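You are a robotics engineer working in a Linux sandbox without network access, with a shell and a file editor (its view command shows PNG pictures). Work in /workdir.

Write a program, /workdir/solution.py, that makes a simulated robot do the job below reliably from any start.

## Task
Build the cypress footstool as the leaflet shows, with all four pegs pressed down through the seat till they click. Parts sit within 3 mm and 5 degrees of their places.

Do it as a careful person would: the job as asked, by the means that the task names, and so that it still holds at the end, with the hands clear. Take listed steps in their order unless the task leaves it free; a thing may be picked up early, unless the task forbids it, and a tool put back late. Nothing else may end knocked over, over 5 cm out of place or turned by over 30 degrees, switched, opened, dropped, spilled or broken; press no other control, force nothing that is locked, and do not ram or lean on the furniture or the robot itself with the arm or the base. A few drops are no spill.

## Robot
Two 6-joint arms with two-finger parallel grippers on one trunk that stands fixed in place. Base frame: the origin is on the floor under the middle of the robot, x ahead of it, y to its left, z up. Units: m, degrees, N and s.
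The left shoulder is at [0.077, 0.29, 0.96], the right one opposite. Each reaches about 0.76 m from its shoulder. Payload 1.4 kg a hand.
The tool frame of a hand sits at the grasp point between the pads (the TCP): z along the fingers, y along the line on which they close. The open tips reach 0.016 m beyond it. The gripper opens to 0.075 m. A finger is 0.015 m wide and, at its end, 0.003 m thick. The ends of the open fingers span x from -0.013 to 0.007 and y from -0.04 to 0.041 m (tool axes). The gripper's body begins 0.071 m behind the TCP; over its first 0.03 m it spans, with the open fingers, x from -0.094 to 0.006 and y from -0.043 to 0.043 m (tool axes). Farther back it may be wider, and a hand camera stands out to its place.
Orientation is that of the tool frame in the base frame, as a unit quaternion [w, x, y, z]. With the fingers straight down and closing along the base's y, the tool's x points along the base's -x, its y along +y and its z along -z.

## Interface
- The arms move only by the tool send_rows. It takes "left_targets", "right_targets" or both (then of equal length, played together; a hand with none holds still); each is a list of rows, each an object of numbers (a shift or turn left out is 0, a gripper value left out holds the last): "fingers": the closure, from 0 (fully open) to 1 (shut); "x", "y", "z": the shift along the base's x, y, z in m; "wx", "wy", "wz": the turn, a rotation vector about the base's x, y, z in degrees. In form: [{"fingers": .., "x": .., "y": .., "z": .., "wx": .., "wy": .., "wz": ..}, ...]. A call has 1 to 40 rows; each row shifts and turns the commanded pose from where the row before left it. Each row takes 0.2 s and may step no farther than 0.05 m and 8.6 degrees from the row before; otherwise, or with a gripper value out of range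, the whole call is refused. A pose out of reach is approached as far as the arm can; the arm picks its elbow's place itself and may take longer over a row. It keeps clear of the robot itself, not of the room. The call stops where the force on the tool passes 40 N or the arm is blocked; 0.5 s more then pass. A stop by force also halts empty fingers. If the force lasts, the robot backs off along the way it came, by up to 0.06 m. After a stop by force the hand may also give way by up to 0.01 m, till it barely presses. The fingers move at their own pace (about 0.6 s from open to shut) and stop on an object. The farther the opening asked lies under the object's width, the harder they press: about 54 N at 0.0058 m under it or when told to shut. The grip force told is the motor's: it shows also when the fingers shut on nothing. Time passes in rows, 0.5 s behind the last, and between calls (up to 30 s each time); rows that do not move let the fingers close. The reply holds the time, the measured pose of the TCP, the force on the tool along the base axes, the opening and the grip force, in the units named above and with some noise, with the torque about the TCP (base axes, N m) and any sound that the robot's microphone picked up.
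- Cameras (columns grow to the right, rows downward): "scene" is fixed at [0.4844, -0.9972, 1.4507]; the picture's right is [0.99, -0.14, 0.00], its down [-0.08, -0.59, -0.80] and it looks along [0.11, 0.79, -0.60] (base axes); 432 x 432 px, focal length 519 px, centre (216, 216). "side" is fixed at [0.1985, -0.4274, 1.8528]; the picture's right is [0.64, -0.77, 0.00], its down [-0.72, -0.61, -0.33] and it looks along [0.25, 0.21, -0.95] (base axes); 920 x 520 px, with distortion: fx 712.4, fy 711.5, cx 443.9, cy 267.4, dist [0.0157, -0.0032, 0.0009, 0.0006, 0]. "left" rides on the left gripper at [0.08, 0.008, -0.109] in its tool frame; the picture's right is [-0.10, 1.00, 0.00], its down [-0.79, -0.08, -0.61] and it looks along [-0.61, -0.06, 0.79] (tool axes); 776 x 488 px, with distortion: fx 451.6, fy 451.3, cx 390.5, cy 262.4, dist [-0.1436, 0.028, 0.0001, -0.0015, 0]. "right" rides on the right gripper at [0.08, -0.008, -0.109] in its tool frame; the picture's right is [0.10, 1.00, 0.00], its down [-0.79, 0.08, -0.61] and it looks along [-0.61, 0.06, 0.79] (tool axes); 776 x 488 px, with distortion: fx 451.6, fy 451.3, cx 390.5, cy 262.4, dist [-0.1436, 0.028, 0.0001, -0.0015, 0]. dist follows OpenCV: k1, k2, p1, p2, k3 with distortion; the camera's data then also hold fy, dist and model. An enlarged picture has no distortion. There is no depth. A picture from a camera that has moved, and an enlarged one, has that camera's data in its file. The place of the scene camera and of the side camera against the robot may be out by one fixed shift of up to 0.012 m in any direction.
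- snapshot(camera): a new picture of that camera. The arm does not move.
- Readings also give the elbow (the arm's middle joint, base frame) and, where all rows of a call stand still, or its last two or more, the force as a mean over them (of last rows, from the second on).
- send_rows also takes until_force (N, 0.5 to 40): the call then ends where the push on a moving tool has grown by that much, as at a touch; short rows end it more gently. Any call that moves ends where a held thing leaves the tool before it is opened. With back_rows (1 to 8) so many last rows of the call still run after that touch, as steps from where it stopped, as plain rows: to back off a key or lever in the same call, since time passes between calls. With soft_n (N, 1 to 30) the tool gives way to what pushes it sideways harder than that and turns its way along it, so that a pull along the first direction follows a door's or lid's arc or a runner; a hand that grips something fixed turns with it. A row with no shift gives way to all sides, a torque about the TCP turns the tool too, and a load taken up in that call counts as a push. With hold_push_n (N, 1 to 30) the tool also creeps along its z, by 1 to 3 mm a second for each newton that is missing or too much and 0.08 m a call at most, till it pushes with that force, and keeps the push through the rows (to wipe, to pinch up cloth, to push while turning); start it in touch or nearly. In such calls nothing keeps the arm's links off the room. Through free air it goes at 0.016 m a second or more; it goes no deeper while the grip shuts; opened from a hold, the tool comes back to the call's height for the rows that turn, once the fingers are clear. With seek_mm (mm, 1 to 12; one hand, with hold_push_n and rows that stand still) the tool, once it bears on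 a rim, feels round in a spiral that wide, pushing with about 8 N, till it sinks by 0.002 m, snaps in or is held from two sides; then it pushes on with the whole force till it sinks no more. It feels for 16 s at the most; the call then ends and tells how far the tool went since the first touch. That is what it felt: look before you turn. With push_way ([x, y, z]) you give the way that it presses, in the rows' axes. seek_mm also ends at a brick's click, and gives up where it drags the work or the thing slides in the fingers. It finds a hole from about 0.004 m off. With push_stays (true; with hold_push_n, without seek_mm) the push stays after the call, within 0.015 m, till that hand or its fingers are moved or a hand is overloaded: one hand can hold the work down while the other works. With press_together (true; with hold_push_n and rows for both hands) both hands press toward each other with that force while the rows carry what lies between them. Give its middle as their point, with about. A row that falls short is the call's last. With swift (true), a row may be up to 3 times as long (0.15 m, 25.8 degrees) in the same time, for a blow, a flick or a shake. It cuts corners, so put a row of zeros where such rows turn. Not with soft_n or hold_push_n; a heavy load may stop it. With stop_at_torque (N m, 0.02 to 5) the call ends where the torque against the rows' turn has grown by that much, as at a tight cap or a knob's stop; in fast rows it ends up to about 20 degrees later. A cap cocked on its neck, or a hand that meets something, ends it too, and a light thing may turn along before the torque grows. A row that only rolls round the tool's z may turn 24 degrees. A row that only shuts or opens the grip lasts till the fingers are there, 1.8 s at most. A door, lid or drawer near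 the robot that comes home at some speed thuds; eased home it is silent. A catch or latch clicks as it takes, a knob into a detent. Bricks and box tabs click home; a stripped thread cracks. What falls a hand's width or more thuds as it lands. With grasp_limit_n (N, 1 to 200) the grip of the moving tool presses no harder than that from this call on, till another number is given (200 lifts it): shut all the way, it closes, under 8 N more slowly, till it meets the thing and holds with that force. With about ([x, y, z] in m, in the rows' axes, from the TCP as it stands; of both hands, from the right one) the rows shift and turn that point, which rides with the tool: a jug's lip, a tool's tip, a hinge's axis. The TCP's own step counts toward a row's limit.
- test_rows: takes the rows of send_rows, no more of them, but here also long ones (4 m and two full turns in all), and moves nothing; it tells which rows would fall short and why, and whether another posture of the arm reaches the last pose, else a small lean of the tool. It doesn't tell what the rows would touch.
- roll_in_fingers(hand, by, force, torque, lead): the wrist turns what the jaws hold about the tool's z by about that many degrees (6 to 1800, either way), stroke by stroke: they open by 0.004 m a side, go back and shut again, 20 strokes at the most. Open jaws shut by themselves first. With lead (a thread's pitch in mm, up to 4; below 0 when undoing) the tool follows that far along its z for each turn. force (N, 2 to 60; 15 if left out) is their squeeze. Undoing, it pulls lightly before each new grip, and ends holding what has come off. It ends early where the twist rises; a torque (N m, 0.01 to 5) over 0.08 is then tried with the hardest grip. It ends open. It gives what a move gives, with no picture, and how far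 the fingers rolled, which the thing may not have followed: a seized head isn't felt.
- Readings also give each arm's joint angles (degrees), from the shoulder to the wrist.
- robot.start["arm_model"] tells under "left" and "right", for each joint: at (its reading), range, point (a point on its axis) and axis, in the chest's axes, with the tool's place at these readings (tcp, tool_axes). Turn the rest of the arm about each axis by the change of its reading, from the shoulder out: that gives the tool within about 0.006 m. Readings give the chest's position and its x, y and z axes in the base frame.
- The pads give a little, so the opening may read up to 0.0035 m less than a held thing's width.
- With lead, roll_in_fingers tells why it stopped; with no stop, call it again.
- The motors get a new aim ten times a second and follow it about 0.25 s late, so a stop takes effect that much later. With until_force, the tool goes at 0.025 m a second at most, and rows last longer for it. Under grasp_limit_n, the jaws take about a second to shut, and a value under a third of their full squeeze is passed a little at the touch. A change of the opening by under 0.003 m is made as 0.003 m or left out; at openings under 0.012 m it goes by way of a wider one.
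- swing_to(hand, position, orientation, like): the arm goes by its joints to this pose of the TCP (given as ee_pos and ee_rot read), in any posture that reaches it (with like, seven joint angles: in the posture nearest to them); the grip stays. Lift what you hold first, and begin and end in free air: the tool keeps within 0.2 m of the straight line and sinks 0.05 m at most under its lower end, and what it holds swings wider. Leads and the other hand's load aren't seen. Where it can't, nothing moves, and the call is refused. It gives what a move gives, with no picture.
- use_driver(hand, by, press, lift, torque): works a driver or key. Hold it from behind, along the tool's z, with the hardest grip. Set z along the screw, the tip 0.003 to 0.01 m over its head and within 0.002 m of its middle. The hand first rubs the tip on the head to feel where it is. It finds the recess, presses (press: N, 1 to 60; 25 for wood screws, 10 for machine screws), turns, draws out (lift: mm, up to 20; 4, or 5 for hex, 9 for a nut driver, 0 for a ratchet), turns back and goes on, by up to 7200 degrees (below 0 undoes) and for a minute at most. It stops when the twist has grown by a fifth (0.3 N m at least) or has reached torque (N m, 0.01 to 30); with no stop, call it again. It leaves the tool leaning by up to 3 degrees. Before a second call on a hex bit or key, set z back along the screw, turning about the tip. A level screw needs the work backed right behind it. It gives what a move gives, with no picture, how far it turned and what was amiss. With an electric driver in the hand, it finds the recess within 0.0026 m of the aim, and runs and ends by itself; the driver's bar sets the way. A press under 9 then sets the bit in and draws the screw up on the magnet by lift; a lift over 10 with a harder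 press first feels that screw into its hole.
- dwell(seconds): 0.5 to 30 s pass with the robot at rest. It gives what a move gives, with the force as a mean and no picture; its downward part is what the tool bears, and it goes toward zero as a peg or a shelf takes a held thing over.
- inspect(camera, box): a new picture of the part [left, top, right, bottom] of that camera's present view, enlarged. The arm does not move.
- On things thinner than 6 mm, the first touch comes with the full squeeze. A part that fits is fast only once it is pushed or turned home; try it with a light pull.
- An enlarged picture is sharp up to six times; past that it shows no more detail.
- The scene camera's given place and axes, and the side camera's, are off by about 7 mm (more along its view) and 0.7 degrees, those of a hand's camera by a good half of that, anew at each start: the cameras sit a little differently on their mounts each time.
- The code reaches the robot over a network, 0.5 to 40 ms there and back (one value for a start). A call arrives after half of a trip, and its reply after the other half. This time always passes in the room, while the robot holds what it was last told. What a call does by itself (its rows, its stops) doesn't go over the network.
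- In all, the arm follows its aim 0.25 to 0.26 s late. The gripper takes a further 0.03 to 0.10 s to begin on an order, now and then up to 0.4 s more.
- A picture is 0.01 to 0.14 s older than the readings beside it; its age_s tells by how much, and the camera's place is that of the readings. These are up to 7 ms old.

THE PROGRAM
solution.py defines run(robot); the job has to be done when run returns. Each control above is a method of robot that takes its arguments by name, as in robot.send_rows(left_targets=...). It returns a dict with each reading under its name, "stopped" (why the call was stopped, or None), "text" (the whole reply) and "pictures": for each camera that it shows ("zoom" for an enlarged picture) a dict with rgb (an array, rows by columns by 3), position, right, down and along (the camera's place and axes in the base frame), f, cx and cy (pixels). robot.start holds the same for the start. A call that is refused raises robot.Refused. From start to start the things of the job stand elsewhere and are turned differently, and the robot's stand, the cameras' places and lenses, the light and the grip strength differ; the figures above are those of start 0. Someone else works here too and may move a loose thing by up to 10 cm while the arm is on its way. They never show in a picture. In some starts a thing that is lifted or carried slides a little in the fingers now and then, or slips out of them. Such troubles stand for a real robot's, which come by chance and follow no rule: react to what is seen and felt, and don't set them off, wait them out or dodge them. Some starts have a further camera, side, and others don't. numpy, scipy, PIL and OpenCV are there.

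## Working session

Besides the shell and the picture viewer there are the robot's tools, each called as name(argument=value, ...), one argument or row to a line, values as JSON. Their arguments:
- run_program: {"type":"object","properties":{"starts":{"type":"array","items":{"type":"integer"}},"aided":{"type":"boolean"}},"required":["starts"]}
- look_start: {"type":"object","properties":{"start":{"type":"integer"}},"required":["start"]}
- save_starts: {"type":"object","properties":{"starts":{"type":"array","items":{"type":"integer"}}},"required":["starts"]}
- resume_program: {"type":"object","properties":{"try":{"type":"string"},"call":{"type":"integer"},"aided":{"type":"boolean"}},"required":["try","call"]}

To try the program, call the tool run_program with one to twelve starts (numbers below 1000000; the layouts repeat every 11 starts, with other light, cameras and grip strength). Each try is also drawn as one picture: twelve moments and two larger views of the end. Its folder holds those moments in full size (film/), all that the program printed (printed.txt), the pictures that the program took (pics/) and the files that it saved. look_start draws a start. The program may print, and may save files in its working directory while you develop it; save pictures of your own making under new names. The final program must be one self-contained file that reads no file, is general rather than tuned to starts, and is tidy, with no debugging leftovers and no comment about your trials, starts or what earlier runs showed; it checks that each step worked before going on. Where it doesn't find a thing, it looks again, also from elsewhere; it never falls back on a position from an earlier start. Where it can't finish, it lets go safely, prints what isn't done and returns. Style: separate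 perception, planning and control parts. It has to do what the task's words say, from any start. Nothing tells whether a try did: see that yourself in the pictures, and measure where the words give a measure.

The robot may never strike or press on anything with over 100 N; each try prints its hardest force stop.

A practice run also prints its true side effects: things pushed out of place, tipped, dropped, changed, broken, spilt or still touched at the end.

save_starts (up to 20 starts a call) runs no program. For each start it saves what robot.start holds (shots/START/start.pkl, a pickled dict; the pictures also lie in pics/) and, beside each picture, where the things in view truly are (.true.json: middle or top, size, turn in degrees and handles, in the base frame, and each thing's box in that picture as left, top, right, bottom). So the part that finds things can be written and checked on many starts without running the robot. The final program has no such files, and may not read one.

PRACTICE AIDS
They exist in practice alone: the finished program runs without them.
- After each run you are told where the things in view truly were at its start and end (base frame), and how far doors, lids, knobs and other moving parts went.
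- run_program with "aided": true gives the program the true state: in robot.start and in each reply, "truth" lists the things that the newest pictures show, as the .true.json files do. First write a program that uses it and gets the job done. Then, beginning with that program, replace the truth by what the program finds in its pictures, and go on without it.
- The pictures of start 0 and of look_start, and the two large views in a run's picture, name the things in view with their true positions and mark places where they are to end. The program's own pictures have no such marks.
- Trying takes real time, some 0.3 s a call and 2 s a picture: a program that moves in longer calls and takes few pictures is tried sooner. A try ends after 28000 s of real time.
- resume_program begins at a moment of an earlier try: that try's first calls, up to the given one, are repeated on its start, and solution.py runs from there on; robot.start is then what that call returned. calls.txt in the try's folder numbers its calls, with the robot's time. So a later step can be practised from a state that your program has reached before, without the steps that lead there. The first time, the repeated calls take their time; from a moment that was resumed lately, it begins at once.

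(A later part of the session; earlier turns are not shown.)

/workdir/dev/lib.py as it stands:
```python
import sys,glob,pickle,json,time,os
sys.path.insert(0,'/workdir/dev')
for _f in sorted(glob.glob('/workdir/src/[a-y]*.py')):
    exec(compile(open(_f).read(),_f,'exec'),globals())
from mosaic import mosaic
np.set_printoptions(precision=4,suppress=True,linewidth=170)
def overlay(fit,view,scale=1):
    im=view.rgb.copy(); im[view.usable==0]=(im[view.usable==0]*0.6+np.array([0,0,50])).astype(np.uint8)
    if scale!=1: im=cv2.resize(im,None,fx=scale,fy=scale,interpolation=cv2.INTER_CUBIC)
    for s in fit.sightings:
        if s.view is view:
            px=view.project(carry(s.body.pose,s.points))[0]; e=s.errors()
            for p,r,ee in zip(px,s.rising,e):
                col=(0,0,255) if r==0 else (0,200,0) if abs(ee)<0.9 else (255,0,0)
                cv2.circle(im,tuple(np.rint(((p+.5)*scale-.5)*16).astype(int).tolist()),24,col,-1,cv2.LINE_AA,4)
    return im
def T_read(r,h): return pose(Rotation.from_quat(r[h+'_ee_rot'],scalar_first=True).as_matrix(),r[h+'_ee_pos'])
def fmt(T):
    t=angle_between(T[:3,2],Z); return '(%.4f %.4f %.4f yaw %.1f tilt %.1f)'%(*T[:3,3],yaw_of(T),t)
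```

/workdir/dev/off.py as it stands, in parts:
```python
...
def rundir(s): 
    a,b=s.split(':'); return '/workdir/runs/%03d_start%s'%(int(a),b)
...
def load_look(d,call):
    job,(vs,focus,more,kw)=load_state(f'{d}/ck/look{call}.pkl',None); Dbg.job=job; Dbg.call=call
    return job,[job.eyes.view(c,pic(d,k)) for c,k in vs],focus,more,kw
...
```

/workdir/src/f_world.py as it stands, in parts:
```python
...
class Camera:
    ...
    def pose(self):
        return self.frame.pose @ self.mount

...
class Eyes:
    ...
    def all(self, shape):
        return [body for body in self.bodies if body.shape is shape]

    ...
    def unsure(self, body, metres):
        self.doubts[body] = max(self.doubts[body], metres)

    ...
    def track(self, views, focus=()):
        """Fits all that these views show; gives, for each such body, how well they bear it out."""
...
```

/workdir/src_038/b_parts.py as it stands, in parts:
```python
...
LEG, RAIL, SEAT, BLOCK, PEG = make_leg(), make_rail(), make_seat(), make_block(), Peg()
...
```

```bash
cd /workdir; cat src/f_world.py; W=200 dev/log.sh 042_start229 | head -60
```

```text
# ======================================================================================
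# Perception, third part: keeping track of where everything is.
# ======================================================================================

KIT = {SEAT: 1, LEG: 2, BLOCK: 1, RAIL: 1, PEG: 4}
FALLEN = {LEG: [pose(turn(Y, 90)), pose(turn(X, 90))], RAIL: [pose(turn(X, 90))]}
PERCHED = {SEAT: [shift(z=LEG_HIGH - GROOVE_DEEP / 2)],  # how a board may have landed on the legs
           RAIL: [RAIL_PLACE, shift(z=LEG_HIGH - LEG_NOTCH_DEEP), shift(z=LEG_HIGH), levelled(RAIL, *FALLEN[RAIL], LEG_HIGH)]}
FRESH, RELEASED, SURVEYED, SETTLED = 0.008, 0.003, 0.0015, 0.0004  # how far off a body's place may be
MOVED = 0.02  # a body that fits only this far from its place has been moved, perhaps between two pictures
PROP = 0.018  # about how high one side of a board lies if it has landed on a peg or on another board
SEEN = 0.55  # the support from which a body counts as seen


@dataclass
class Support:
    """For each view of a body, the share of its edge samples that lie on the picture's edges, and their number."""

    shares: np.ndarray
    counts: np.ndarray

    @property
    def share(self):
        return self.shares @ self.counts / self.counts.sum()

    @property
    def is_firm(self):
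        """Whether the views bear the body out together, and none of them clearly speaks against it."""
        return min(self.share, (self.shares + 0.25 + 10 / self.counts).min()) >= SEEN


@dataclass
class Find:
    """A body that may be there, with the share of its edge samples that the pictures bear out, and their number."""

    body: Body
    view: View  # where it was first made out
    share: float
    count: float

    @property
    def score(self):
        return (self.share - 0.5) * math.sqrt(self.count)


def is_borne(peg, seat):
    """Whether a peg at this pose would stay on the seat, and neither fall off it nor through one of its slots."""
    x, y = np.abs(carry(inverse(seat.pose) @ peg, np.outer([0, -0.45, 0.45], Z * PEG_LONG))[:, :2]).T
    held = (x < seat.shape.high[0]) & (y < seat.shape.high[1]) & ~((x < SLOT_LONG / 2) & (y > SLOT_INNER) & (y < SLOT_OUTER))
    return held[0] or held[1:].all()


def variants(board):
    """Poses that look much like that of a board on the table: with one side propped up, or a rail slid along its length."""
    for axis in board.pose[:3, :3].T:
        span = np.ptp(board.corners @ axis)
        for way in (axis, -axis) if abs(axis[2]) < 0.5 and span > 0.05 else ():
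            tilt = pose(turn(np.cross(way, Z), math.degrees(PROP / span)))
            yield shift(*board.middle + Z * PROP / 2) @ tilt @ shift(*-board.middle) @ board.pose
            if board.shape is RAIL:
                yield shift(*0.025 * way) @ board.pose


class Camera:
    """A camera that rides on an arm, or stands fixed if arm is None."""

    def __init__(self, name, picture, arm=None):
        self.name, self.arm = name, arm
        self.size = np.array(picture["rgb"].shape[1::-1])
        self.f, self.centre = picture["f"], np.array([picture["cx"], picture["cy"]])
        self.bulge = picture["dist"][:2] if picture.get("dist") is not None else (0, 0)
        if arm is None:
            self.frame, self.mount, self.doubt = Frame(camera_pose(picture)), np.eye(4), spread(0.008, 0.6)
        else:
            self.frame, self.mount = arm.tool, inverse(arm.reading) @ camera_pose(picture)

    @property
    def pose(self):
        return self.frame.pose @ self.mount

    def calibrate(self, pictures):
        """Finds where a hand's camera truly sits, from its view of the open fingers."""
        mount, fingers = Frame(self.mount), Body(Fingers(self.arm.opening), np.eye(4))
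        views = [View(picture, mount) for picture in pictures]
        fit = Fit(views, [Tie(mount, self.mount, spread(0.003, 0.3))])
        for view in views:
            fit.align(view, [fingers])
        if fit.support()[0] > SEEN:
            self.mount = mount.pose

    def box_around(self, points):
        """The part of the picture that holds these points; None if most of them lie outside it."""
        local = carry(inverse(self.pose), points)
        flat = local[:, :2] / np.maximum(local[:, 2:], 1e-3)
        square = np.minimum((flat ** 2).sum(1, keepdims=True), 2)
        pixels = flat * (1 + self.bulge[0] * square + self.bulge[1] * square ** 2) * self.f + self.centre
        if ((pixels > 0) & (pixels < self.size)).all(1).mean() < 0.5:
            return None
        low, high = pixels.min(0).clip(0), np.minimum(pixels.max(0), self.size)
        half = self.size / 2 * np.clip(((high - low + 12) / self.size).max(), 1 / 6, 1)
        middle = ((low + high) / 2).clip(half, self.size - half)
        return np.rint(np.r_[middle - half, middle + half]).astype(int).tolist()

    def blank(self, box):
        """An empty picture with about the geometry that this part of the view will have, once enlarged."""
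        scale = self.size[0] / (box[2] - box[0])
        cx, cy = (self.centre - box[:2]) * scale
        return {"rgb": np.zeros((*self.size[::-1], 3), np.uint8), "f": self.f * scale, "cx": cx, "cy": cy}


class Eyes:
    """Takes pictures, and fits the bodies, the tools and the cameras to them."""

    def __init__(self, robot, arms):
        self.robot, self.arms = robot, arms
        pictures = robot.start["pictures"]
        self.fixed = [Camera(name, pictures[name]) for name in ("side", "scene") if name in pictures]
        self.on_hand = {arm: Camera(arm.hand, pictures[arm.hand], arm) for arm in arms}
        self.kit, self.bodies, self.doubts = dict(KIT), [], {}
        self.weeded = []  # bodies that were no longer seen at their poses
        self.table = self.leaflet = None

    def all(self, shape):
        return [body for body in self.bodies if body.shape is shape]

    def solids(self):
        return self.bodies + [self.leaflet] * (self.leaflet is not None)

    def add(self, body, metres):
        self.bodies.append(body)
        self.doubts[body] = metres

    def retire(self, body):
        """Stops looking for a body, which has become a part of another."""
        self.bodies.remove(body)
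        self.kit[body.shape] -= 1

    def unsure(self, body, metres):
        self.doubts[body] = max(self.doubts[body], metres)

    def picture(self, camera):
        return self.robot.snapshot(camera=camera.name)["pictures"][camera.name]

    def view(self, camera, picture=None):
        view = View(picture or self.picture(camera), camera.frame, camera.mount)
        view.camera = camera
        for arm in self.arms:
            *links, tool = arm.links()
            lumps = finger_lumps(arm.opening) + palm_lumps(arm.opening)
            view.palms.append(carry(tool, (-0.045, 0, -0.06)))
            margin = 0.0015
            if arm is not camera.arm:
                margin += 2 * math.sqrt(np.trace(arm.tool_doubt()[:3, :3]) / 3)
                lumps += MOTOR_LUMPS + CAMERA_LUMPS
                for link, corners in ARM_LUMPS.items():
                    view.cover(carry(links[link], corners.reshape(-1, 3)), 0.014)
            for corners in lumps:
                view.cover(carry(tool, corners.reshape(-1, 3)), min(margin, 0.012))
        return view

    def close_views(self, arm, bodies, points, count):
        """Enlarged views of some points, from the cameras off this arm that show the most of these bodies."""
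        options = []
        for camera in [*self.on_hand.values(), *self.fixed]:
            if camera.arm is not arm and (box := camera.box_around(points)):
                trial = self.view(camera, camera.blank(box))
                fewest = min(len(s.points) if (s := sight(trial, body, self.solids())) else 0 for body in bodies)
                sharpness = min(trial.f / norm(camera.pose[:3, 3] - points.mean(0)), 3000)
                options += [(math.sqrt(fewest) * sharpness, camera, box)] * (fewest > 0)
        return [self.view(camera, self.robot.inspect(camera=camera.name, box=box)["pictures"]["zoom"])
                for _, camera, box in sorted(options, key=lambda option: -option[0])[:count]]

    def _body_tie(self, body):
        metres = self.doubts[body]
        for arm in self.arms:
            if arm.load is body:
                return Tie(body, arm.in_hand, spread((metres, 0.0003, metres), (0.7, 1000 * metres, 0.7), arm.tool.pose), arm.tool)
        degrees = metres * 50 / body.shape.radius
        if body.floor is None:
            return Tie(body, body.pose, spread(metres, min(degrees, 3.0)))
        tilt = 0.3 if body.shape is PEG else 0.05
        return Tie(body, levelled(body.shape, body.pose, body.floor), spread((metres, metres, 0.0001), (tilt, tilt, degrees)))

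    def track(self, views, focus=()):
        """Fits all that these views show; gives, for each such body, how well they bear it out."""
        loads = [arm.load for arm in self.arms if arm.load is not None]
        arms = [arm for arm in self.arms if arm.load is not None or any(view.camera.arm is arm for view in views)]
        cameras = [camera for camera in self.fixed if any(view.camera is camera for view in views)]
        bodies = [body for body in self.bodies if body in loads or any(sight(view, body) for view in views)]
        before = {body: body.pose for body in bodies}
        ties = [Tie(arm.tool, arm.tool.pose, arm.tool_doubt()) for arm in arms] + [self._body_tie(body) for body in bodies]
        ties += [Tie(camera.frame, camera.frame.pose, camera.doubt + (not loads) * spread(0.0003, 0.02)) for camera in cameras]
        fit = Fit(views, ties, self.solids())
        tallies = {}
        for view in views:
            for body, (share, expected) in self._align(fit, view, bodies, loads, focus).items():
                if expected > 0:
                    tallies.setdefault(body, []).append((share, expected))
        for arm in arms:
            if arm.load is not None:
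                arm.in_hand = inverse(arm.tool.pose) @ arm.load.pose
            arm.learn(arm.tool.pose, fit.doubt(arm.tool))
        for camera in cameras:
            camera.doubt = fit.doubt(camera.frame)
        for body in set(bodies) - set(loads):
            if fit.chosen(None, [body]):
                self.doubts[body] = np.clip(0.5 * self.doubts[body], SETTLED, SURVEYED)
            else:
                body.pose = before[body]
        return {body: Support(*np.transpose(tally)) for body, tally in tallies.items()}

    def find_again(self, views, focus):
        """Tracks, and starts afresh with a wider range if some of the focus fit badly; gives the ones that still do."""
        frames = [*self.bodies, *(camera.frame for camera in self.fixed), *(arm.tool for arm in self.arms)]
        before = [(thing, dict(vars(thing))) for thing in [*frames, *self.fixed, *self.arms]]
        places = {body: body.middle for body in focus if all(body is not arm.load for arm in self.arms)}
        unseen = []
        for order in (views, views[:1] + views[:0:-1]):
            supports = self.track(order, focus)
            unseen = [body for body in focus if (not supports[body].is_firm if body in supports else body in unseen)
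                      or norm(body.middle - places.get(body, body.middle)) > MOVED]
            if not unseen:
                break
            for thing, state in before:
                vars(thing).update(state)
            for body in unseen:
                self.unsure(body, FRESH)
        return unseen

    @staticmethod
    def _align(fit, view, bodies, loads, focus):
        """Lays the bodies on one view, and keeps in the fit those that it bears out."""
        resting = [body for body in bodies if body not in loads]
        own_load = view.camera.arm is not None and view.camera.arm.load is not None
        supports = {}
        for group in (loads, resting) if own_load else (resting, loads):
            if not group:
                continue
            fit.align(view, group)
            for body in group:
                if body in focus and len(group) > 1 and fit.support([view], [body])[0] < 0.7:
                    fit.align(view, [body])
                share, expected = fit.support([view], [body])
                ends_share, ends_expected = fit.support([view], [body], ends_only=True)
                supports[body] = min(share, ends_share + 0.15 + 1 / max(ends_expected, 1)), expected
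            poor = [body for body in group if supports[body][0] < 0.45 and fit.chosen([view], [body])]
            if poor:
                fit.drop([view], poor)
                fit.step()
                fit.step()
        return supports

    def misplaced(self, views, trusted=()):
        """The bodies that are not where the views should show them."""
        loose = [body for body in self.bodies if body not in trusted]
        supports = self.track(views, loose) if self.bodies else {}
        return [body for body in loose if body in supports and supports[body].share < 0.45 and supports[body].counts.sum() > 8]

    def missing(self):
        return [shape for shape, count in self.kit.items() for _ in range(count - len(self.all(shape)))]

    def take_stock(self, views, trusted=()):
        """Checks the known bodies against some views, and searches these for the others."""
        self._weed(views, trusted)
        boards = [shape for shape in self.kit if shape is not PEG]
        for shapes, guess in ((boards, self._standing), ([PEG], self._standing), (boards + [PEG], self._standing),
                              (FALLEN, self._fallen), ([SEAT], self._perched), ([RAIL], self._perched)):
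            count, finds = len(self.bodies), {shape: [] for shape in shapes}
            for k, view in enumerate(views):
                wanted = [shape for shape in shapes if shape in self.missing()]
                untried = self.table is None and PEG not in shapes
                if wanted and self.bodies and untried:
                    self.track([view])
                for shape in wanted:
                    finds[shape] += self._tried(guess(shape, view), view, views[:k + 1] if untried else views)
                    self._adopt(finds[shape], self.table is not None and k < max(len(views) - 1, 1))
            if len(self.bodies) > count:
                if self.bodies[-1].shape is SEAT and not on_table(SEAT, self.bodies[-1].pose):
                    self._recall(self.bodies[-1], boards)
                self._weed(views, trusted)
        for body in [body for body in self.bodies if body.shape is not PEG and body.floor is None and on_table(body.shape, body.pose)]:
            self._recall(body, [PEG])
            self._weed(views, trusted)
        if self.table is None and self.bodies:
            self.track(views)
            self.table = find_table(views, self.bodies)
            self.leaflet = find_leaflet(views, self.table)
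            self.table.high[0] = max(body.corners[:, 0].min() if body is self.leaflet else body.corners[:, 0].max() for body in self.solids())

    def _weed(self, views, trusted):
        poses = {body: body.pose for body in self.bodies}
        for body in self.misplaced(views, trusted):
            body.pose = poses[body]
            self.bodies.remove(body)
            self.weeded.append(body)

    def _recall(self, board, shapes):
        """Takes back the bodies of these shapes that seemed gone only because a board had landed over them."""
        for body in self.weeded[::-1]:
            if body.shape in set(self.missing()) & set(shapes) and norm((body.middle - board.middle)[:2]) < board.shape.radius:
                self.weeded.remove(body)
                self.bodies.append(body)

    def _resting(self, shape, view, rests, floor):
        return [Body(shape, guess, floor) for rest in rests for guess in top_face_guesses(view, shape, rest, self.kit[shape] + 2)]

    def _fallen(self, shape, view):
        return self._resting(shape, view, [levelled(shape, rest, 0.0) for rest in FALLEN[shape]], TABLE)

    def _perched(self, shape, view):
        legs = [body for body in self.bodies + self.weeded if body.shape is LEG and body.pose[2, 2] > 0.99]
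        return [body for body in self._resting(shape, view, PERCHED[shape], None)
                if any(norm((body.middle - leg.middle)[:2]) < shape.radius for leg in legs)]

    def _standing(self, shape, view):
        """Bodies of one shape that a view may show: boards the right way up on the table, or pegs on it or on the seat."""
        if shape is not PEG:
            return self._resting(shape, view, [np.eye(4)], TABLE)
        edge = 0.0 if self.table is None else self.table.low[0] - 0.04
        guesses = [Body(PEG, guess) for guess in peg_guesses(view, TABLE) if guess[0, 3] > edge]
        for top in self.all(SEAT) + self.all(STOOL):
            floor = top.corners[:, 2].max()
            guesses += [Body(PEG, guess, floor) for guess in peg_guesses(view, floor) if is_borne(guess, top)]
        return guesses + [Body(PEG, standing_peg(stool.pose @ hole, PEG_LOOSE), None) for stool in self.all(STOOL) for hole in HOLE_PLACES]

    def _tried(self, guesses, view, witnesses):
        """Yields the guesses from one view, fitted to all the witnesses."""
        for body in guesses:
            may_be_propped = self.table is not None and body.shape is not PEG and body.floor == TABLE
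            if not self._is_taken(body, view, 0.2 if may_be_propped else 0.7):
                slack = (0.004, 0.5) if len(witnesses) == 1 or body.floor is None else (0.001, 0.2)
                sideways = 0.001 if body.floor is None and body.shape is PEG else 0.005
                doubt = spread((sideways, sideways, slack[0]), (slack[1], slack[1], 0.3 / body.shape.radius))
                fit = Fit(witnesses, [Tie(body, body.pose, doubt)], self.solids())
                find = Find(body, view, *fit.refine([view], [body], (4, 3)).refine(witnesses, [body], (4, 2.5)).support())
                yield self._bettered(find, witnesses) if may_be_propped and 0.25 < find.share < 0.88 else find

    def _adopt(self, finds, is_choosy):
        """Takes on the best finds, as far as bodies are missing; if it is choosy, only those boards that leave no doubt."""
        for find in sorted(finds, key=lambda find: -find.score):
            body = find.body
            will_do = find.score > 0.4 if body.shape is PEG else find.score > 0.8 and (find.share > 0.8 or not is_choosy)
            if will_do and body.shape in self.missing() and not self._is_taken(body, find.view):
                self.add(body, SURVEYED if body.floor is None else FRESH)

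    def _bettered(self, first, views):
        """The variant of a find that fits the views clearly better, if there is one."""
        finds, shape = [first], first.body.shape
        for where in variants(first.body):
            body = Body(shape, where, None)
            fit = Fit(views, [Tie(body, where, spread((0.006, 0.006, 0.005), (4, 4, 3)))], self.solids())
            for view in sorted(views, key=lambda view: view is not first.view):
                fit.align(view, [body], 2)
            find = Find(body, first.view, *fit.refine(views, [body], (4, 2.5)).support())
            if abs(body.corners[:, 2].min() - TABLE) < 0.006 and find.share > max(first.share + 0.07, 0.7):
                finds.append(find)
            if np.abs(body.corners - carry(level := levelled(shape, body.pose), shape.corners)).max() < 0.003:
                body.pose, body.floor = level, TABLE
        return max(finds, key=lambda find: find.score)

    def _is_taken(self, body, view, core=0.7):
        """Whether this share of a body, around its middle, would be partly inside a known one, or it is a known peg seen in another way."""
        eye = view.pose[:3, 3]
        if body.shape is PEG and any(norm(np.cross(unit(body.middle - eye), peg.middle - eye)) < 0.007 for peg in self.all(PEG)):
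            return True
        inner = body.shape.middle + (body.shape.corners - body.shape.middle) * np.linspace(0, core, 5)[:, None, None]
        points = carry(body.pose, inner.reshape(-1, 3))
        if body.shape is PEG:
            others = self.all(PEG) if body.floor is None else self.solids()
        else:
            others = [other for other in self.solids() if other.shape is not PEG and on_table(body.shape, body.pose)]
        for other in others:
            local = carry(inverse(other.pose), points)[:, None]
            boxes = other.shape.boxes if body.shape is PEG else np.array([(other.shape.low, other.shape.high)])
            if ((local > boxes[:, 0]) & (local < boxes[:, 1])).all(2).any():
                return True
        return False
== step at call 0 0s 05:14:24
withdraw left 
withdraw right 
survey 
park left   
   1 2s l n6 cmd[-71.2 154.0 -17.8] 28.4d got[-72.4 154.0 -18.3] F[2 1 -0] w75.0 g0    
park right   
   2 4s r n8 cmd[-12.5 75.8 -17.1] 44.2d got[-12.4 75.9 -17.0] F[-1 1 -0] w75.0 g0    
 look 6 iclr 1.2s S 0.99/326 L 0.89/260 L 0.93/373 B 0.96/297 R 0.98/249 tool l[-0.2 -1.3 1.0] 3.5 s[16 13 14] r[1.3 -5.1 3.2] 2.3 s[16 15 15]
 look 6 iclr 1.0s S 0.99/326 L 0.89/260 L 0.93/373 B 0.96/298 R 0.98/249 P 0.97/62 P 0.99/50 P 0.96/54 P 0.87/50 tool
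 look 6 iclr 0.7s  tool
= site [460.0 -150.0 740.0] y105.0 t0.0 built 0   
park left    
   7 36s l n7 cmd[1.7 1.4 -0.9] 37.5d got[2.5 2.3 0.3] F[-0 1 0] w75.0 g0    
take right rail [565.8 -230.8 740.0] y112.0 t0.0  
   8 41s r n19 cmd[316.6 158.9 -158.5] 75.9d got[316.5 159.1 -157.2] F[-1 -1 -0] w50.0 g0    
 look 10 rl 0.6s R 0.96/289 d[-0.5 0.7 0.0] 0.1 tool l[-2.5 2.9 0.0] 0.8 s[3 4 4] r[3.4 2.3 3.0] 0.9 s[6 9 10]
   11 43s r n5 cmd[-4.1 -2.1 -21.8] 0.8d got[-4.4 -3.2 -22.2] F[2 1 -1] w50.0 g0 {uf: 20.0}   
   12 45s r n3 cmd[0.1 1.4 -42.7] 0.7d got[0.8 1.0 -42.9] F[-2 0 -0] w50.0 g0 {uf: 20.0}   
 look 13 r 0.3s s 0.70/5 l 0.57/38 R 0.93/74 d[0.3 0.1 -0.0] 0.2 tool r[0.2 2.2 0.6] 0.4 s[3 4 4]
   14 46s r n1 cmd[-0.5 -1.4 -5.5] 0.7d got[0.0 -0.5 -5.3] F[-3 -1 1] w50.0 g0    
   15 47s r n1 cmd[-0.3 -0.5 -0.1] 0.1d got[-1.3 -0.4 -1.1] F[1 -0 0] w50.0 g0    
   16 48s r n1 cmd[0.5 -0.2 0.5] 0.2d got[0.9 -0.3 1.0] F[-1 0 -0] w50.0 g0    
   17 51s r n1 cmd[0.0 0.0 0.0] 0.0d got[0.4 0.2 0.6] F[1 0 3] w18.0 g4 {'grasp_limit_n': 6}   
   18 52s r n1 cmd[0.0 0.0 0.0] 0.0d got[-0.1 0.3 0.0] F[2 0 1] w17.5 g57 {'grasp_limit_n': 200}   
   19 53s r n2 cmd[0.3 0.1 24.9] 0.0d got[-1.3 -1.2 21.6] F[1 1 -1] w17.5 g56    
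put_down right  
SCEN rail/flat not here
   20 61s r n18 cmd[-60.2 -98.7 6.4] 91.7d got[-60.2 -97.5 8.5] F[1 -0 -1] w17.5 g57    
 look 22 rl 0.6s R* 0.86/111 d[0.3 3.4 -0.8] 0.9 tool l[-0.5 0.0 0.6] 0.2 s[1 1 1] r[-1.0 2.6 -1.6] 0.5 s[4 5 5]
   23 64s r n2 cmd[-0.2 -3.2 -26.0] 1.4d got[1.2 -2.3 -25.5] F[-0 -1 -1] w17.5 g56 {uf: 20.0}   
   24 64s r n1 cmd[-0.9 -0.3 -0.4] 0.3d got[-1.8 -0.6 -1.7] F[4 0 -1] w17.5 g56    
   25 67s r n13 cmd[-0.1 0.0 -12.9] 0.0d got[1.0 -0.2 -4.0] F[-1 -0 -0] w17.5 g56 {uf: 8} STOP in row 12 (right hand): touch  
let_go right  
   26 68s r n1 cmd[0.0 0.0 0.0] 0.0d got[-0.9 -0.6 -0.5] F[-1 -1 1] w50.5 g0    
   27 70s r n4 cmd[-0.2 -0.3 47.9] 0.0d got[-0.9 -0.1 44.6] F[-2 -0 0] w50.5 g0    
 look 28 r 0.3s R 0.40/94 tool r[-0.6 -0.3 1.7] 0.1 s[3 3 3]
 look 28 r 0.2s R 0.65/96 d[7.1 1.8 0.0] 0.0 tool r[-0.6 -0.2 1.3] 0.1 s[3 3 3]
== step at call 28 70s 05:17:03
= site [460.0 -150.0 740.0] y105.0 t0.0 built 0   
park right    
   29 74s r n10 cmd[-271.6 30.6 179.7] 54.3d got[-270.1 29.1 184.0] F[0 1 1] w74.5 g0    
 look 31 ir 0.7s S 1.00/154 L 0.88/183 L 0.88/222 B 0.93/106 R 0.43/44 P 1.00/29 P 1.00/12 P 1.00/33 P 1.00/34 tool r[-0.9 -0.0 0.1] 0.5 s[3 3 4]
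!! TROUBLE at 31 the rail is not where it was < glance
== step at call 31 74s 05:17:14
withdraw left 
withdraw right 
survey 
park left   
   32 76s l n5 cmd[21.5 76.1 0.7] 24.3d got[21.3 75.1 0.3] F[0 -0 -0] w75.0 g0    
park right   
   33 78s r n6 cmd[18.4 -77.6 -3.2] 27.9d got[16.9 -75.6 -3.9] F[-1 0 -1] w74.5 g0    
 look 37 iclr 1.9s S 0.96/355 L 0.91/300 L 0.93/277 B 0.96/293 R 0.70/123 P 0.97/57 P 1.00/50 P 0.97/25 P 0.88/35 tool l[2.4 -3.9 0.6] 0.3 s[3 3 3] r[-0.3 1.5 -0.1] 0.4 s[3 2 3]
= site [460.0 -150.0 740.0] y105.0 t0.0 built 0   
park right    
   38 84s r n6 cmd[-18.1 76.9 -0.3] 27.0d got[-16.3 74.9 -0.2] F[0 -2 0] w74.5 g0    
take left peg [395.4 -60.1 746.0] y132.7 t90.0  
   39 90s l n21 cmd[151.4 -423.4 -154.7] 14.2d got[152.3 -421.4 -154.2] F[1 -2 -0] w32.0 g0    
 look 40 l 0.4s P 1.00/39 d[-0.5 0.7 -0.0] 0.2 tool l[13.7 9.4 8.4] 0.7 s[6 5 7]
   41 92s l n10 cmd[-33.4 2.5 -45.7] 20.7d got[-33.5 0.8 -47.0] F[1 -1 0] w32.0 g0    
```

```bash
cd /workdir/dev; export OMP_NUM_THREADS=1; W=520 C=3 python off.py 042:229 37 2>&1 | tail -20; ls ../runs/042_start229/; ls ../runs/042_start229/pics | head -40
```

```text
calls.txt
ck
film
film.png
log.txt
pics
printed.txt
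solution.py
000_left.json
000_left.png
000_right.json
000_right.png
000_scene.json
000_scene.png
000_side.json
000_side.png
003_side.json
003_side.png
004_scene.json
004_scene.png
005_left.json
005_left.png
006_right.json
006_right.png
010_right.json
010_right.png
011_zoom.json
011_zoom.png
015_right.json
015_right.png
025_right.json
025_right.png
026_zoom.json
026_zoom.png
033_right.json
033_right.png
036_side.json
036_side.png
037_right.json
037_right.png
040_side.json
040_side.png
041_scene.json
041_scene.png
042_left.json
042_left.png
043_right.json
043_right.png
```

View /workdir/view/m1.png

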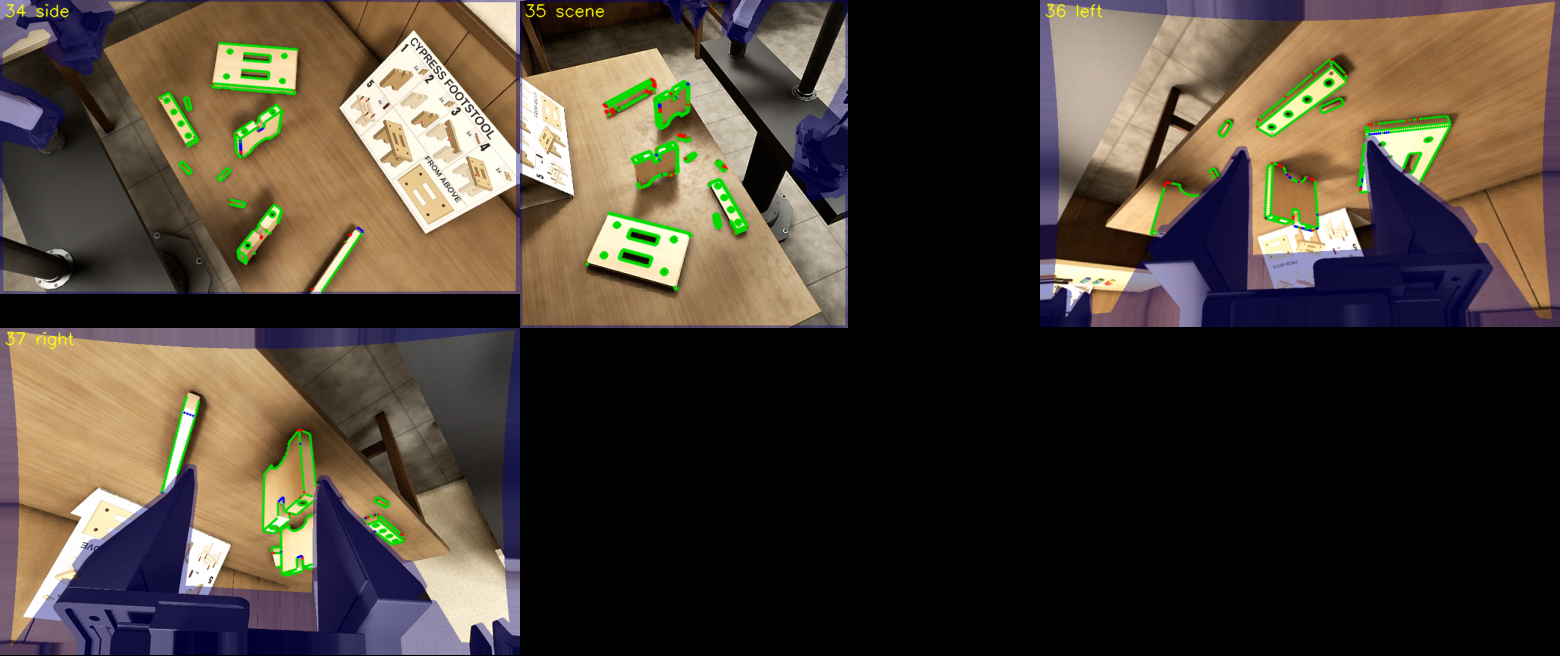

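```bash
cd /workdir; cat dev/off.py; cat dev/log.sh; ls -la view/m1.png
```

```text
"""Offline access to a run's checkpoints and pictures."""
from lib import *
def run(robot): pass
exec(compile(open('/workdir/dev/debug.py').read(),'debug.py','exec'),globals())
if not os.environ.get("SAY"): say=lambda *a: None
def pic(d,call):
    files=sorted((f for f in glob.glob(f'{d}/pics/*.json') if 'true' not in f and not f.split('/')[-1].startswith('000')),key=lambda f:int(f.split('/')[-1].split('_')[0]))
    calls=[int(l.split()[0]) for l in open(d+'/calls.txt') if l.split()[-1] in('snapshot','inspect')]
    f=files[calls.index(call)-len(calls)]; p=json.load(open(f)); p['rgb']=cv2.imread(f[:-5]+'.png')[:,:,::-1].copy(); p['call']=call; return p
def rundir(s): 
    a,b=s.split(':'); return '/workdir/runs/%03d_start%s'%(int(a),b)
def looks(d): return sorted(int(f.split('look')[-1][:-4]) for f in glob.glob(d+'/ck/look*.pkl'))
def load_look(d,call):
    job,(vs,focus,more,kw)=load_state(f'{d}/ck/look{call}.pkl',None); Dbg.job=job; Dbg.call=call
    return job,[job.eyes.view(c,pic(d,k)) for c,k in vs],focus,more,kw
def drawn(view,bodies,width=None):
    im=view.rgb.copy(); im[view.usable==0]=(im[view.usable==0]*0.6+np.array([0,0,50])).astype(np.uint8)
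    for b in bodies:
        s=sight(view,b,bodies)
        if s is None: continue
        find_edges(s,3*max(1,s.coarseness/1.2)); e=s.errors()
        for p,r,ee in zip(s.pixels,s.rising,e):
            col=(0,0,255) if r==0 else (0,220,0) if abs(ee)<s.coarseness else (255,0,0)
            cv2.circle(im,tuple(np.rint(p*16).astype(int).tolist()),30,col,-1,cv2.LINE_AA,4)
    return im if width is None else cv2.resize(im,None,fx=width/im.shape[1],fy=width/im.shape[1],interpolation=cv2.INTER_AREA)
if __name__=='__main__':
    d=rundir(sys.argv[1]); ims=[]; labels=[]
    for c in sys.argv[2:]:
        job,views,focus,more,kw=load_look(d,int(c)); job.eyes.track(views,focus,*more,**kw)
        for v in views:
            im=drawn(v,job.eyes.bodies); k=min(int(os.environ.get('W',640))/im.shape[1],int(os.environ.get('W',640))*0.63/im.shape[0])
            ims.append(cv2.resize(im,None,fx=k,fy=k,interpolation=cv2.INTER_AREA)); labels.append('%s %s'%(v.call,v.camera.name))
    mosaic(ims,int(os.environ.get('C',2)),'/workdir/view/m1.png',labels)
#!/bin/bash
# dev/log.sh RUNDIR [from-pattern]
grep -v "^  File\|^    [a-z~^]\|^          " /workdir/runs/$1/log.txt | sed "s/the commanded pose.*//; s/\['stopped in row.*//; s/np.float64//g; s/'until_force'/uf/; s/stops so far.*//" | cut -c1-${W:-230}
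-rw-r--r-- 1 agent agent 953315 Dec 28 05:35 view/m1.png
```

```bash
cd /workdir/dev; export OMP_NUM_THREADS=1; cat > t19.py <<'E'
from off import *
d=rundir(sys.argv[1])
for c in sys.argv[2:]:
  for m in (None,0.004,0.008,0.015):
    job,views,focus,more,kw=load_look(d,int(c))
    e=job.eyes
    r=e.all(RAIL)[0]; p0=r.pose.copy()
    if m: e.unsure(r,m)
    s=e.track(views,focus,*more,**kw)
    print(c,m,np.round(1000*(r.pose[:3,3]-p0[:3,3]),1),np.round(1000*r.pose[:3,3],1),round(s[r].share,2),s[r].shares.round(2),s[r].counts.round())
E
python t19.py 042:229 37; ls ../runs/042_start229/ck | grep look | head -30; W=200 ./log.sh 042_start229 | grep -n "R[* ]* [01]\.\|take.*rail" | cut -c1-220 | head -40
```

```text
37 None [-0.3 -0.1 -0. ] [ 512.4 -328.1  740. ] 0.7 [0.42 0.56 0.93] [25. 43. 55.]
37 0.004 [-8.7 -3.1 -0. ] [ 504.  -331.1  740. ] 0.86 [0.42 0.92 1.  ] [25. 43. 58.]
37 0.008 [-8.8 -3.1 -0. ] [ 503.9 -331.1  740. ] 0.98 [0.95 0.97 1.  ] [25. 42. 58.]
37 0.015 [-8.9 -3.1 -0. ] [ 503.9 -331.1  740. ] 0.98 [0.94 0.97 1.  ] [25. 42. 58.]
look10.pkl
look101.pkl
look113.pkl
look120.pkl
look127.pkl
look13.pkl
look130.pkl
look136.pkl
look140.pkl
look143.pkl
look151.pkl
look157.pkl
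look170.pkl
look173.pkl
look180.pkl
look184.pkl
look188.pkl
look203.pkl
look207.pkl
look214.pkl
look218.pkl
look22.pkl
look223.pkl
look233.pkl
look239.pkl
look242.pkl
look246.pkl
look249.pkl
look258.pkl
look263.pkl
9: look 6 iclr 1.2s S 0.99/326 L 0.89/260 L 0.93/373 B 0.96/297 R 0.98/249 tool l[-0.2 -1.3 1.0] 3.5 s[16 13 14] r[1.3 -5.1 3.2] 2.3 s[16 15 15]
10: look 6 iclr 1.0s S 0.99/326 L 0.89/260 L 0.93/373 B 0.96/298 R 0.98/249 P 0.97/62 P 0.99/50 P 0.96/54 P 0.87/50 tool
15:take right rail [565.8 -230.8 740.0] y112.0 t0.0  
17: look 10 rl 0.6s R 0.96/289 d[-0.5 0.7 0.0] 0.1 tool l[-2.5 2.9 0.0] 0.8 s[3 4 4] r[3.4 2.3 3.0] 0.9 s[6 9 10]
20: look 13 r 0.3s s 0.70/5 l 0.57/38 R 0.93/74 d[0.3 0.1 -0.0] 0.2 tool r[0.2 2.2 0.6] 0.4 s[3 4 4]
30: look 22 rl 0.6s R* 0.86/111 d[0.3 3.4 -0.8] 0.9 tool l[-0.5 0.0 0.6] 0.2 s[1 1 1] r[-1.0 2.6 -1.6] 0.5 s[4 5 5]
37: look 28 r 0.3s R 0.40/94 tool r[-0.6 -0.3 1.7] 0.1 s[3 3 3]
38: look 28 r 0.2s R 0.65/96 d[7.1 1.8 0.0] 0.0 tool r[-0.6 -0.2 1.3] 0.1 s[3 3 3]
43: look 31 ir 0.7s S 1.00/154 L 0.88/183 L 0.88/222 B 0.93/106 R 0.43/44 P 1.00/29 P 1.00/12 P 1.00/33 P 1.00/34 tool r[-0.9 -0.0 0.1] 0.5 s[3 3 4]
53: look 37 iclr 1.9s S 0.96/355 L 0.91/300 L 0.93/277 B 0.96/293 R 0.70/123 P 0.97/57 P 1.00/50 P 0.97/25 P 0.88/35 tool l[2.4 -3.9 0.6] 0.3 s[3 3 3] r[-0.3 1.5 -0.1] 0.4 s[3 2 3]
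87: look 65 il 0.9s S 0.99/297 L 0.87/197 L 0.92/146 B 1.00/48 R 0.44/53 P 0.96/18 P 1.00/12 P 0.93/38 P 0.88/38 tool l[1.6 0.4 -2.1] 0.3 s[3 2 3]
97: look 71 iclr 1.7s S 0.97/357 L 0.92/298 L 0.94/275 B 0.97/297 R 0.71/120 P 0.97/57 P 0.99/49 P 0.96/25 P 0.91/45 tool l[1.3 -1.4 -0.1] 0.3 s[2 2 2] r[-0.5 1.2 0.0] 0.3 s[3 3 3]
126: look 94 ir 0.8s S 1.00/160 L 0.87/188 L 0.90/220 B 0.94/112 R 0.62/84 P 1.00/30 P 1.00/12 P 1.00/33 P 1.00/14 tool r[-0.4 0.8 0.4] 0.4 s[3 2 3]
160: look 130 il 1.3s S 0.99/238 L 0.92/160 L 0.72/80 B 0.99/79 R 0.37/36 P 0.96/37 P 1.00/12 P 0.84/39 P 0.94/44 tool l[1.3 1.4 -1.8] 0.2 s[3 2 3]
170: look 136 iclr 2.5s S 0.97/398 L 0.90/213 L 0.86/248 B 0.95/298 R 0.73/110 P 0.98/57 P 1.00/49 P 0.91/27 P 0.98/45 tool l[1.9 -0.5 -0.7] 0.4 s[3 2 3] r[0.2 0.6 -0.1] 0.5 s[2 2 2]
207: look 173 il 0.8s S 0.99/259 L 0.82/88 B 0.99/48 R 0.37/52 P 1.00/8 P 0.97/12 L 0.90/125 P 0.72/21 P 0.91/23 tool l[-0.2 0.6 0.0] 0.3 s[2 2 2]
218: look 180 iclr 2.2s S 0.98/354 L 0.93/202 L 0.81/199 B 0.94/324 R 0.51/120 P 0.97/62 P 0.93/64 P 0.95/43 P 0.97/54 tool l[1.3 -0.8 -0.2] 0.3 s[2 2 2] r[-0.2 1.4 0.3] 0.3 s[3 2 3]
222:take right rail [511.2 -328.3 740.0] y19.8 t0.0  
224: look 184 rl 1.1s R 0.60/166 d[-7.2 -1.6 -0.0] 0.1 tool l[-0.2 0.1 -1.3] 0.1 s[2 2 2] r[0.7 2.5 0.1] 0.2 s[4 4 4]
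228: look 188 r 0.2s R 0.92/74 d[0.3 -1.0 -0.0] 0.6 tool r[-0.3 -0.6 -0.3] 0.4 s[3 3 3]
250: look 203 iclr 1.4s S 0.97/357 L 0.95/198 L 0.85/179 B 0.94/324 P 0.99/62 P 0.96/64 P 0.94/43 P 0.93/30 R 0.95/213 tool
251: look 203 iclr 1.4s S 0.97/357 L 0.95/198 L 0.85/180 B 0.94/324 P 0.98/62 P 0.96/64 P 0.94/43 P 0.94/29 R 0.95/213 tool
255:take right rail [514.1 119.9 760.9] y-65.6 t106.3  
257: look 207 rl 1.0s R 0.53/272 d[0.2 -1.7 0.5] 0.6 tool l[-0.1 0.1 -2.0] 0.3 s[2 2 2] r[2.6 -4.9 -5.9] 1.1 s[5 5 6]
258: look 207 rl 1.2s R 0.41/276 d[0.3 -2.0 0.5] 0.6 tool l[-0.1 0.1 -2.0] 0.3 s[2 2 2] r[2.7 -5.0 -5.9] 1.1 s[5 5 6]
269: look 214 iclr 2.7s S 0.98/416 L 0.87/229 L 0.88/246 B 0.97/231 P 0.96/42 P 0.99/49 P 0.93/25 P 0.92/29 R 0.98/163 tool l[0.9 0.1 -0.4] 0.3 s[3 3 3] r[0.2 -1.7 -0.9] 0.9 s[3 3 3]
270: look 214 iclr 1.5s S 0.98/416 L 0.87/229 L 0.88/246 B 0.97/230 P 0.94/42 P 0.99/49 P 0.93/25 P 0.93/29 R 0.98/163 tool
274:take right rail [514.1 119.9 760.8] y-65.6 t106.2  
276: look 218 rl 0.7s R 0.84/256 d[-0.4 -0.4 0.3] 0.2 tool l[0.9 -0.3 -4.0] 0.5 s[2 2 2] r[0.3 -1.8 -6.0] 1.1 s[5 4 6]
281: look 223 r 0.3s R 0.94/90 d[-0.5 -0.9 0.2] 0.9 tool r[0.2 -2.6 -2.9] 0.8 s[4 3 5]
291: look 233 rc 0.6s R* 0.81/239 d[-0.8 1.8 -0.1] 0.2 tool r[-0.7 1.0 1.0] 0.4 s[3 3 3]
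298: look 239 r 0.3s R 0.91/92 d[1.7 -2.6 0.0] 0.3 tool r[0.7 -1.7 0.8] 0.3 s[3 3 3]
303: look 242 il 1.0s S 0.98/323 L 0.94/194 L 0.72/89 B 1.00/55 P 0.98/27 P 1.00/12 P 0.75/40 P 0.94/39 R 0.91/45 tool l[-0.1 1.3 -0.1] 0.4 s[2 2 3]
304:take right rail [375.0 -305.9 854.0] y-132.0 t90.0  
307: look 246 rl 0.5s R 0.75/302 d[-0.2 0.4 0.0] 1.4 tool r[-0.7 2.8 3.3] 0.9 s[2 3 3]
310: look 249 r 0.3s R 0.94/62 d[0.5 -0.3 0.0] 0.1 tool r[0.7 1.4 1.5] 0.6 s[3 3 3]
318: look 258 rcl 1.1s R* 0.89/189 d[3.3 -1.8 -1.2] 0.6 L 0.91/505 d[0.2 -0.3 0.1] 0.0 p 0.63/8 L 0.93/272 tool l[-0.4 -0.2 0.3] 0.0 s[0 0 0] r[3.1 -0.8 -1.8] 0.6 s[3 4 4]
321: look 263 rlc 0.8s R* 0.91/195 d[0.1 -0.0 -0.4] 0.2 L 0.91/502 L 0.93/263 tool
324: look 268 rlc 0.9s R* 0.87/189 d[0.0 0.4 0.1] 0.1 L 0.90/495 L 0.97/288 tool
340: look 285 rlc 0.8s L 0.91/483 L 0.97/388 R 0.93/200 d[0.2 0.4 -0.5] 0.4 tool r[2.2 0.9 -0.4] 0.3 s[3 3 4]
```

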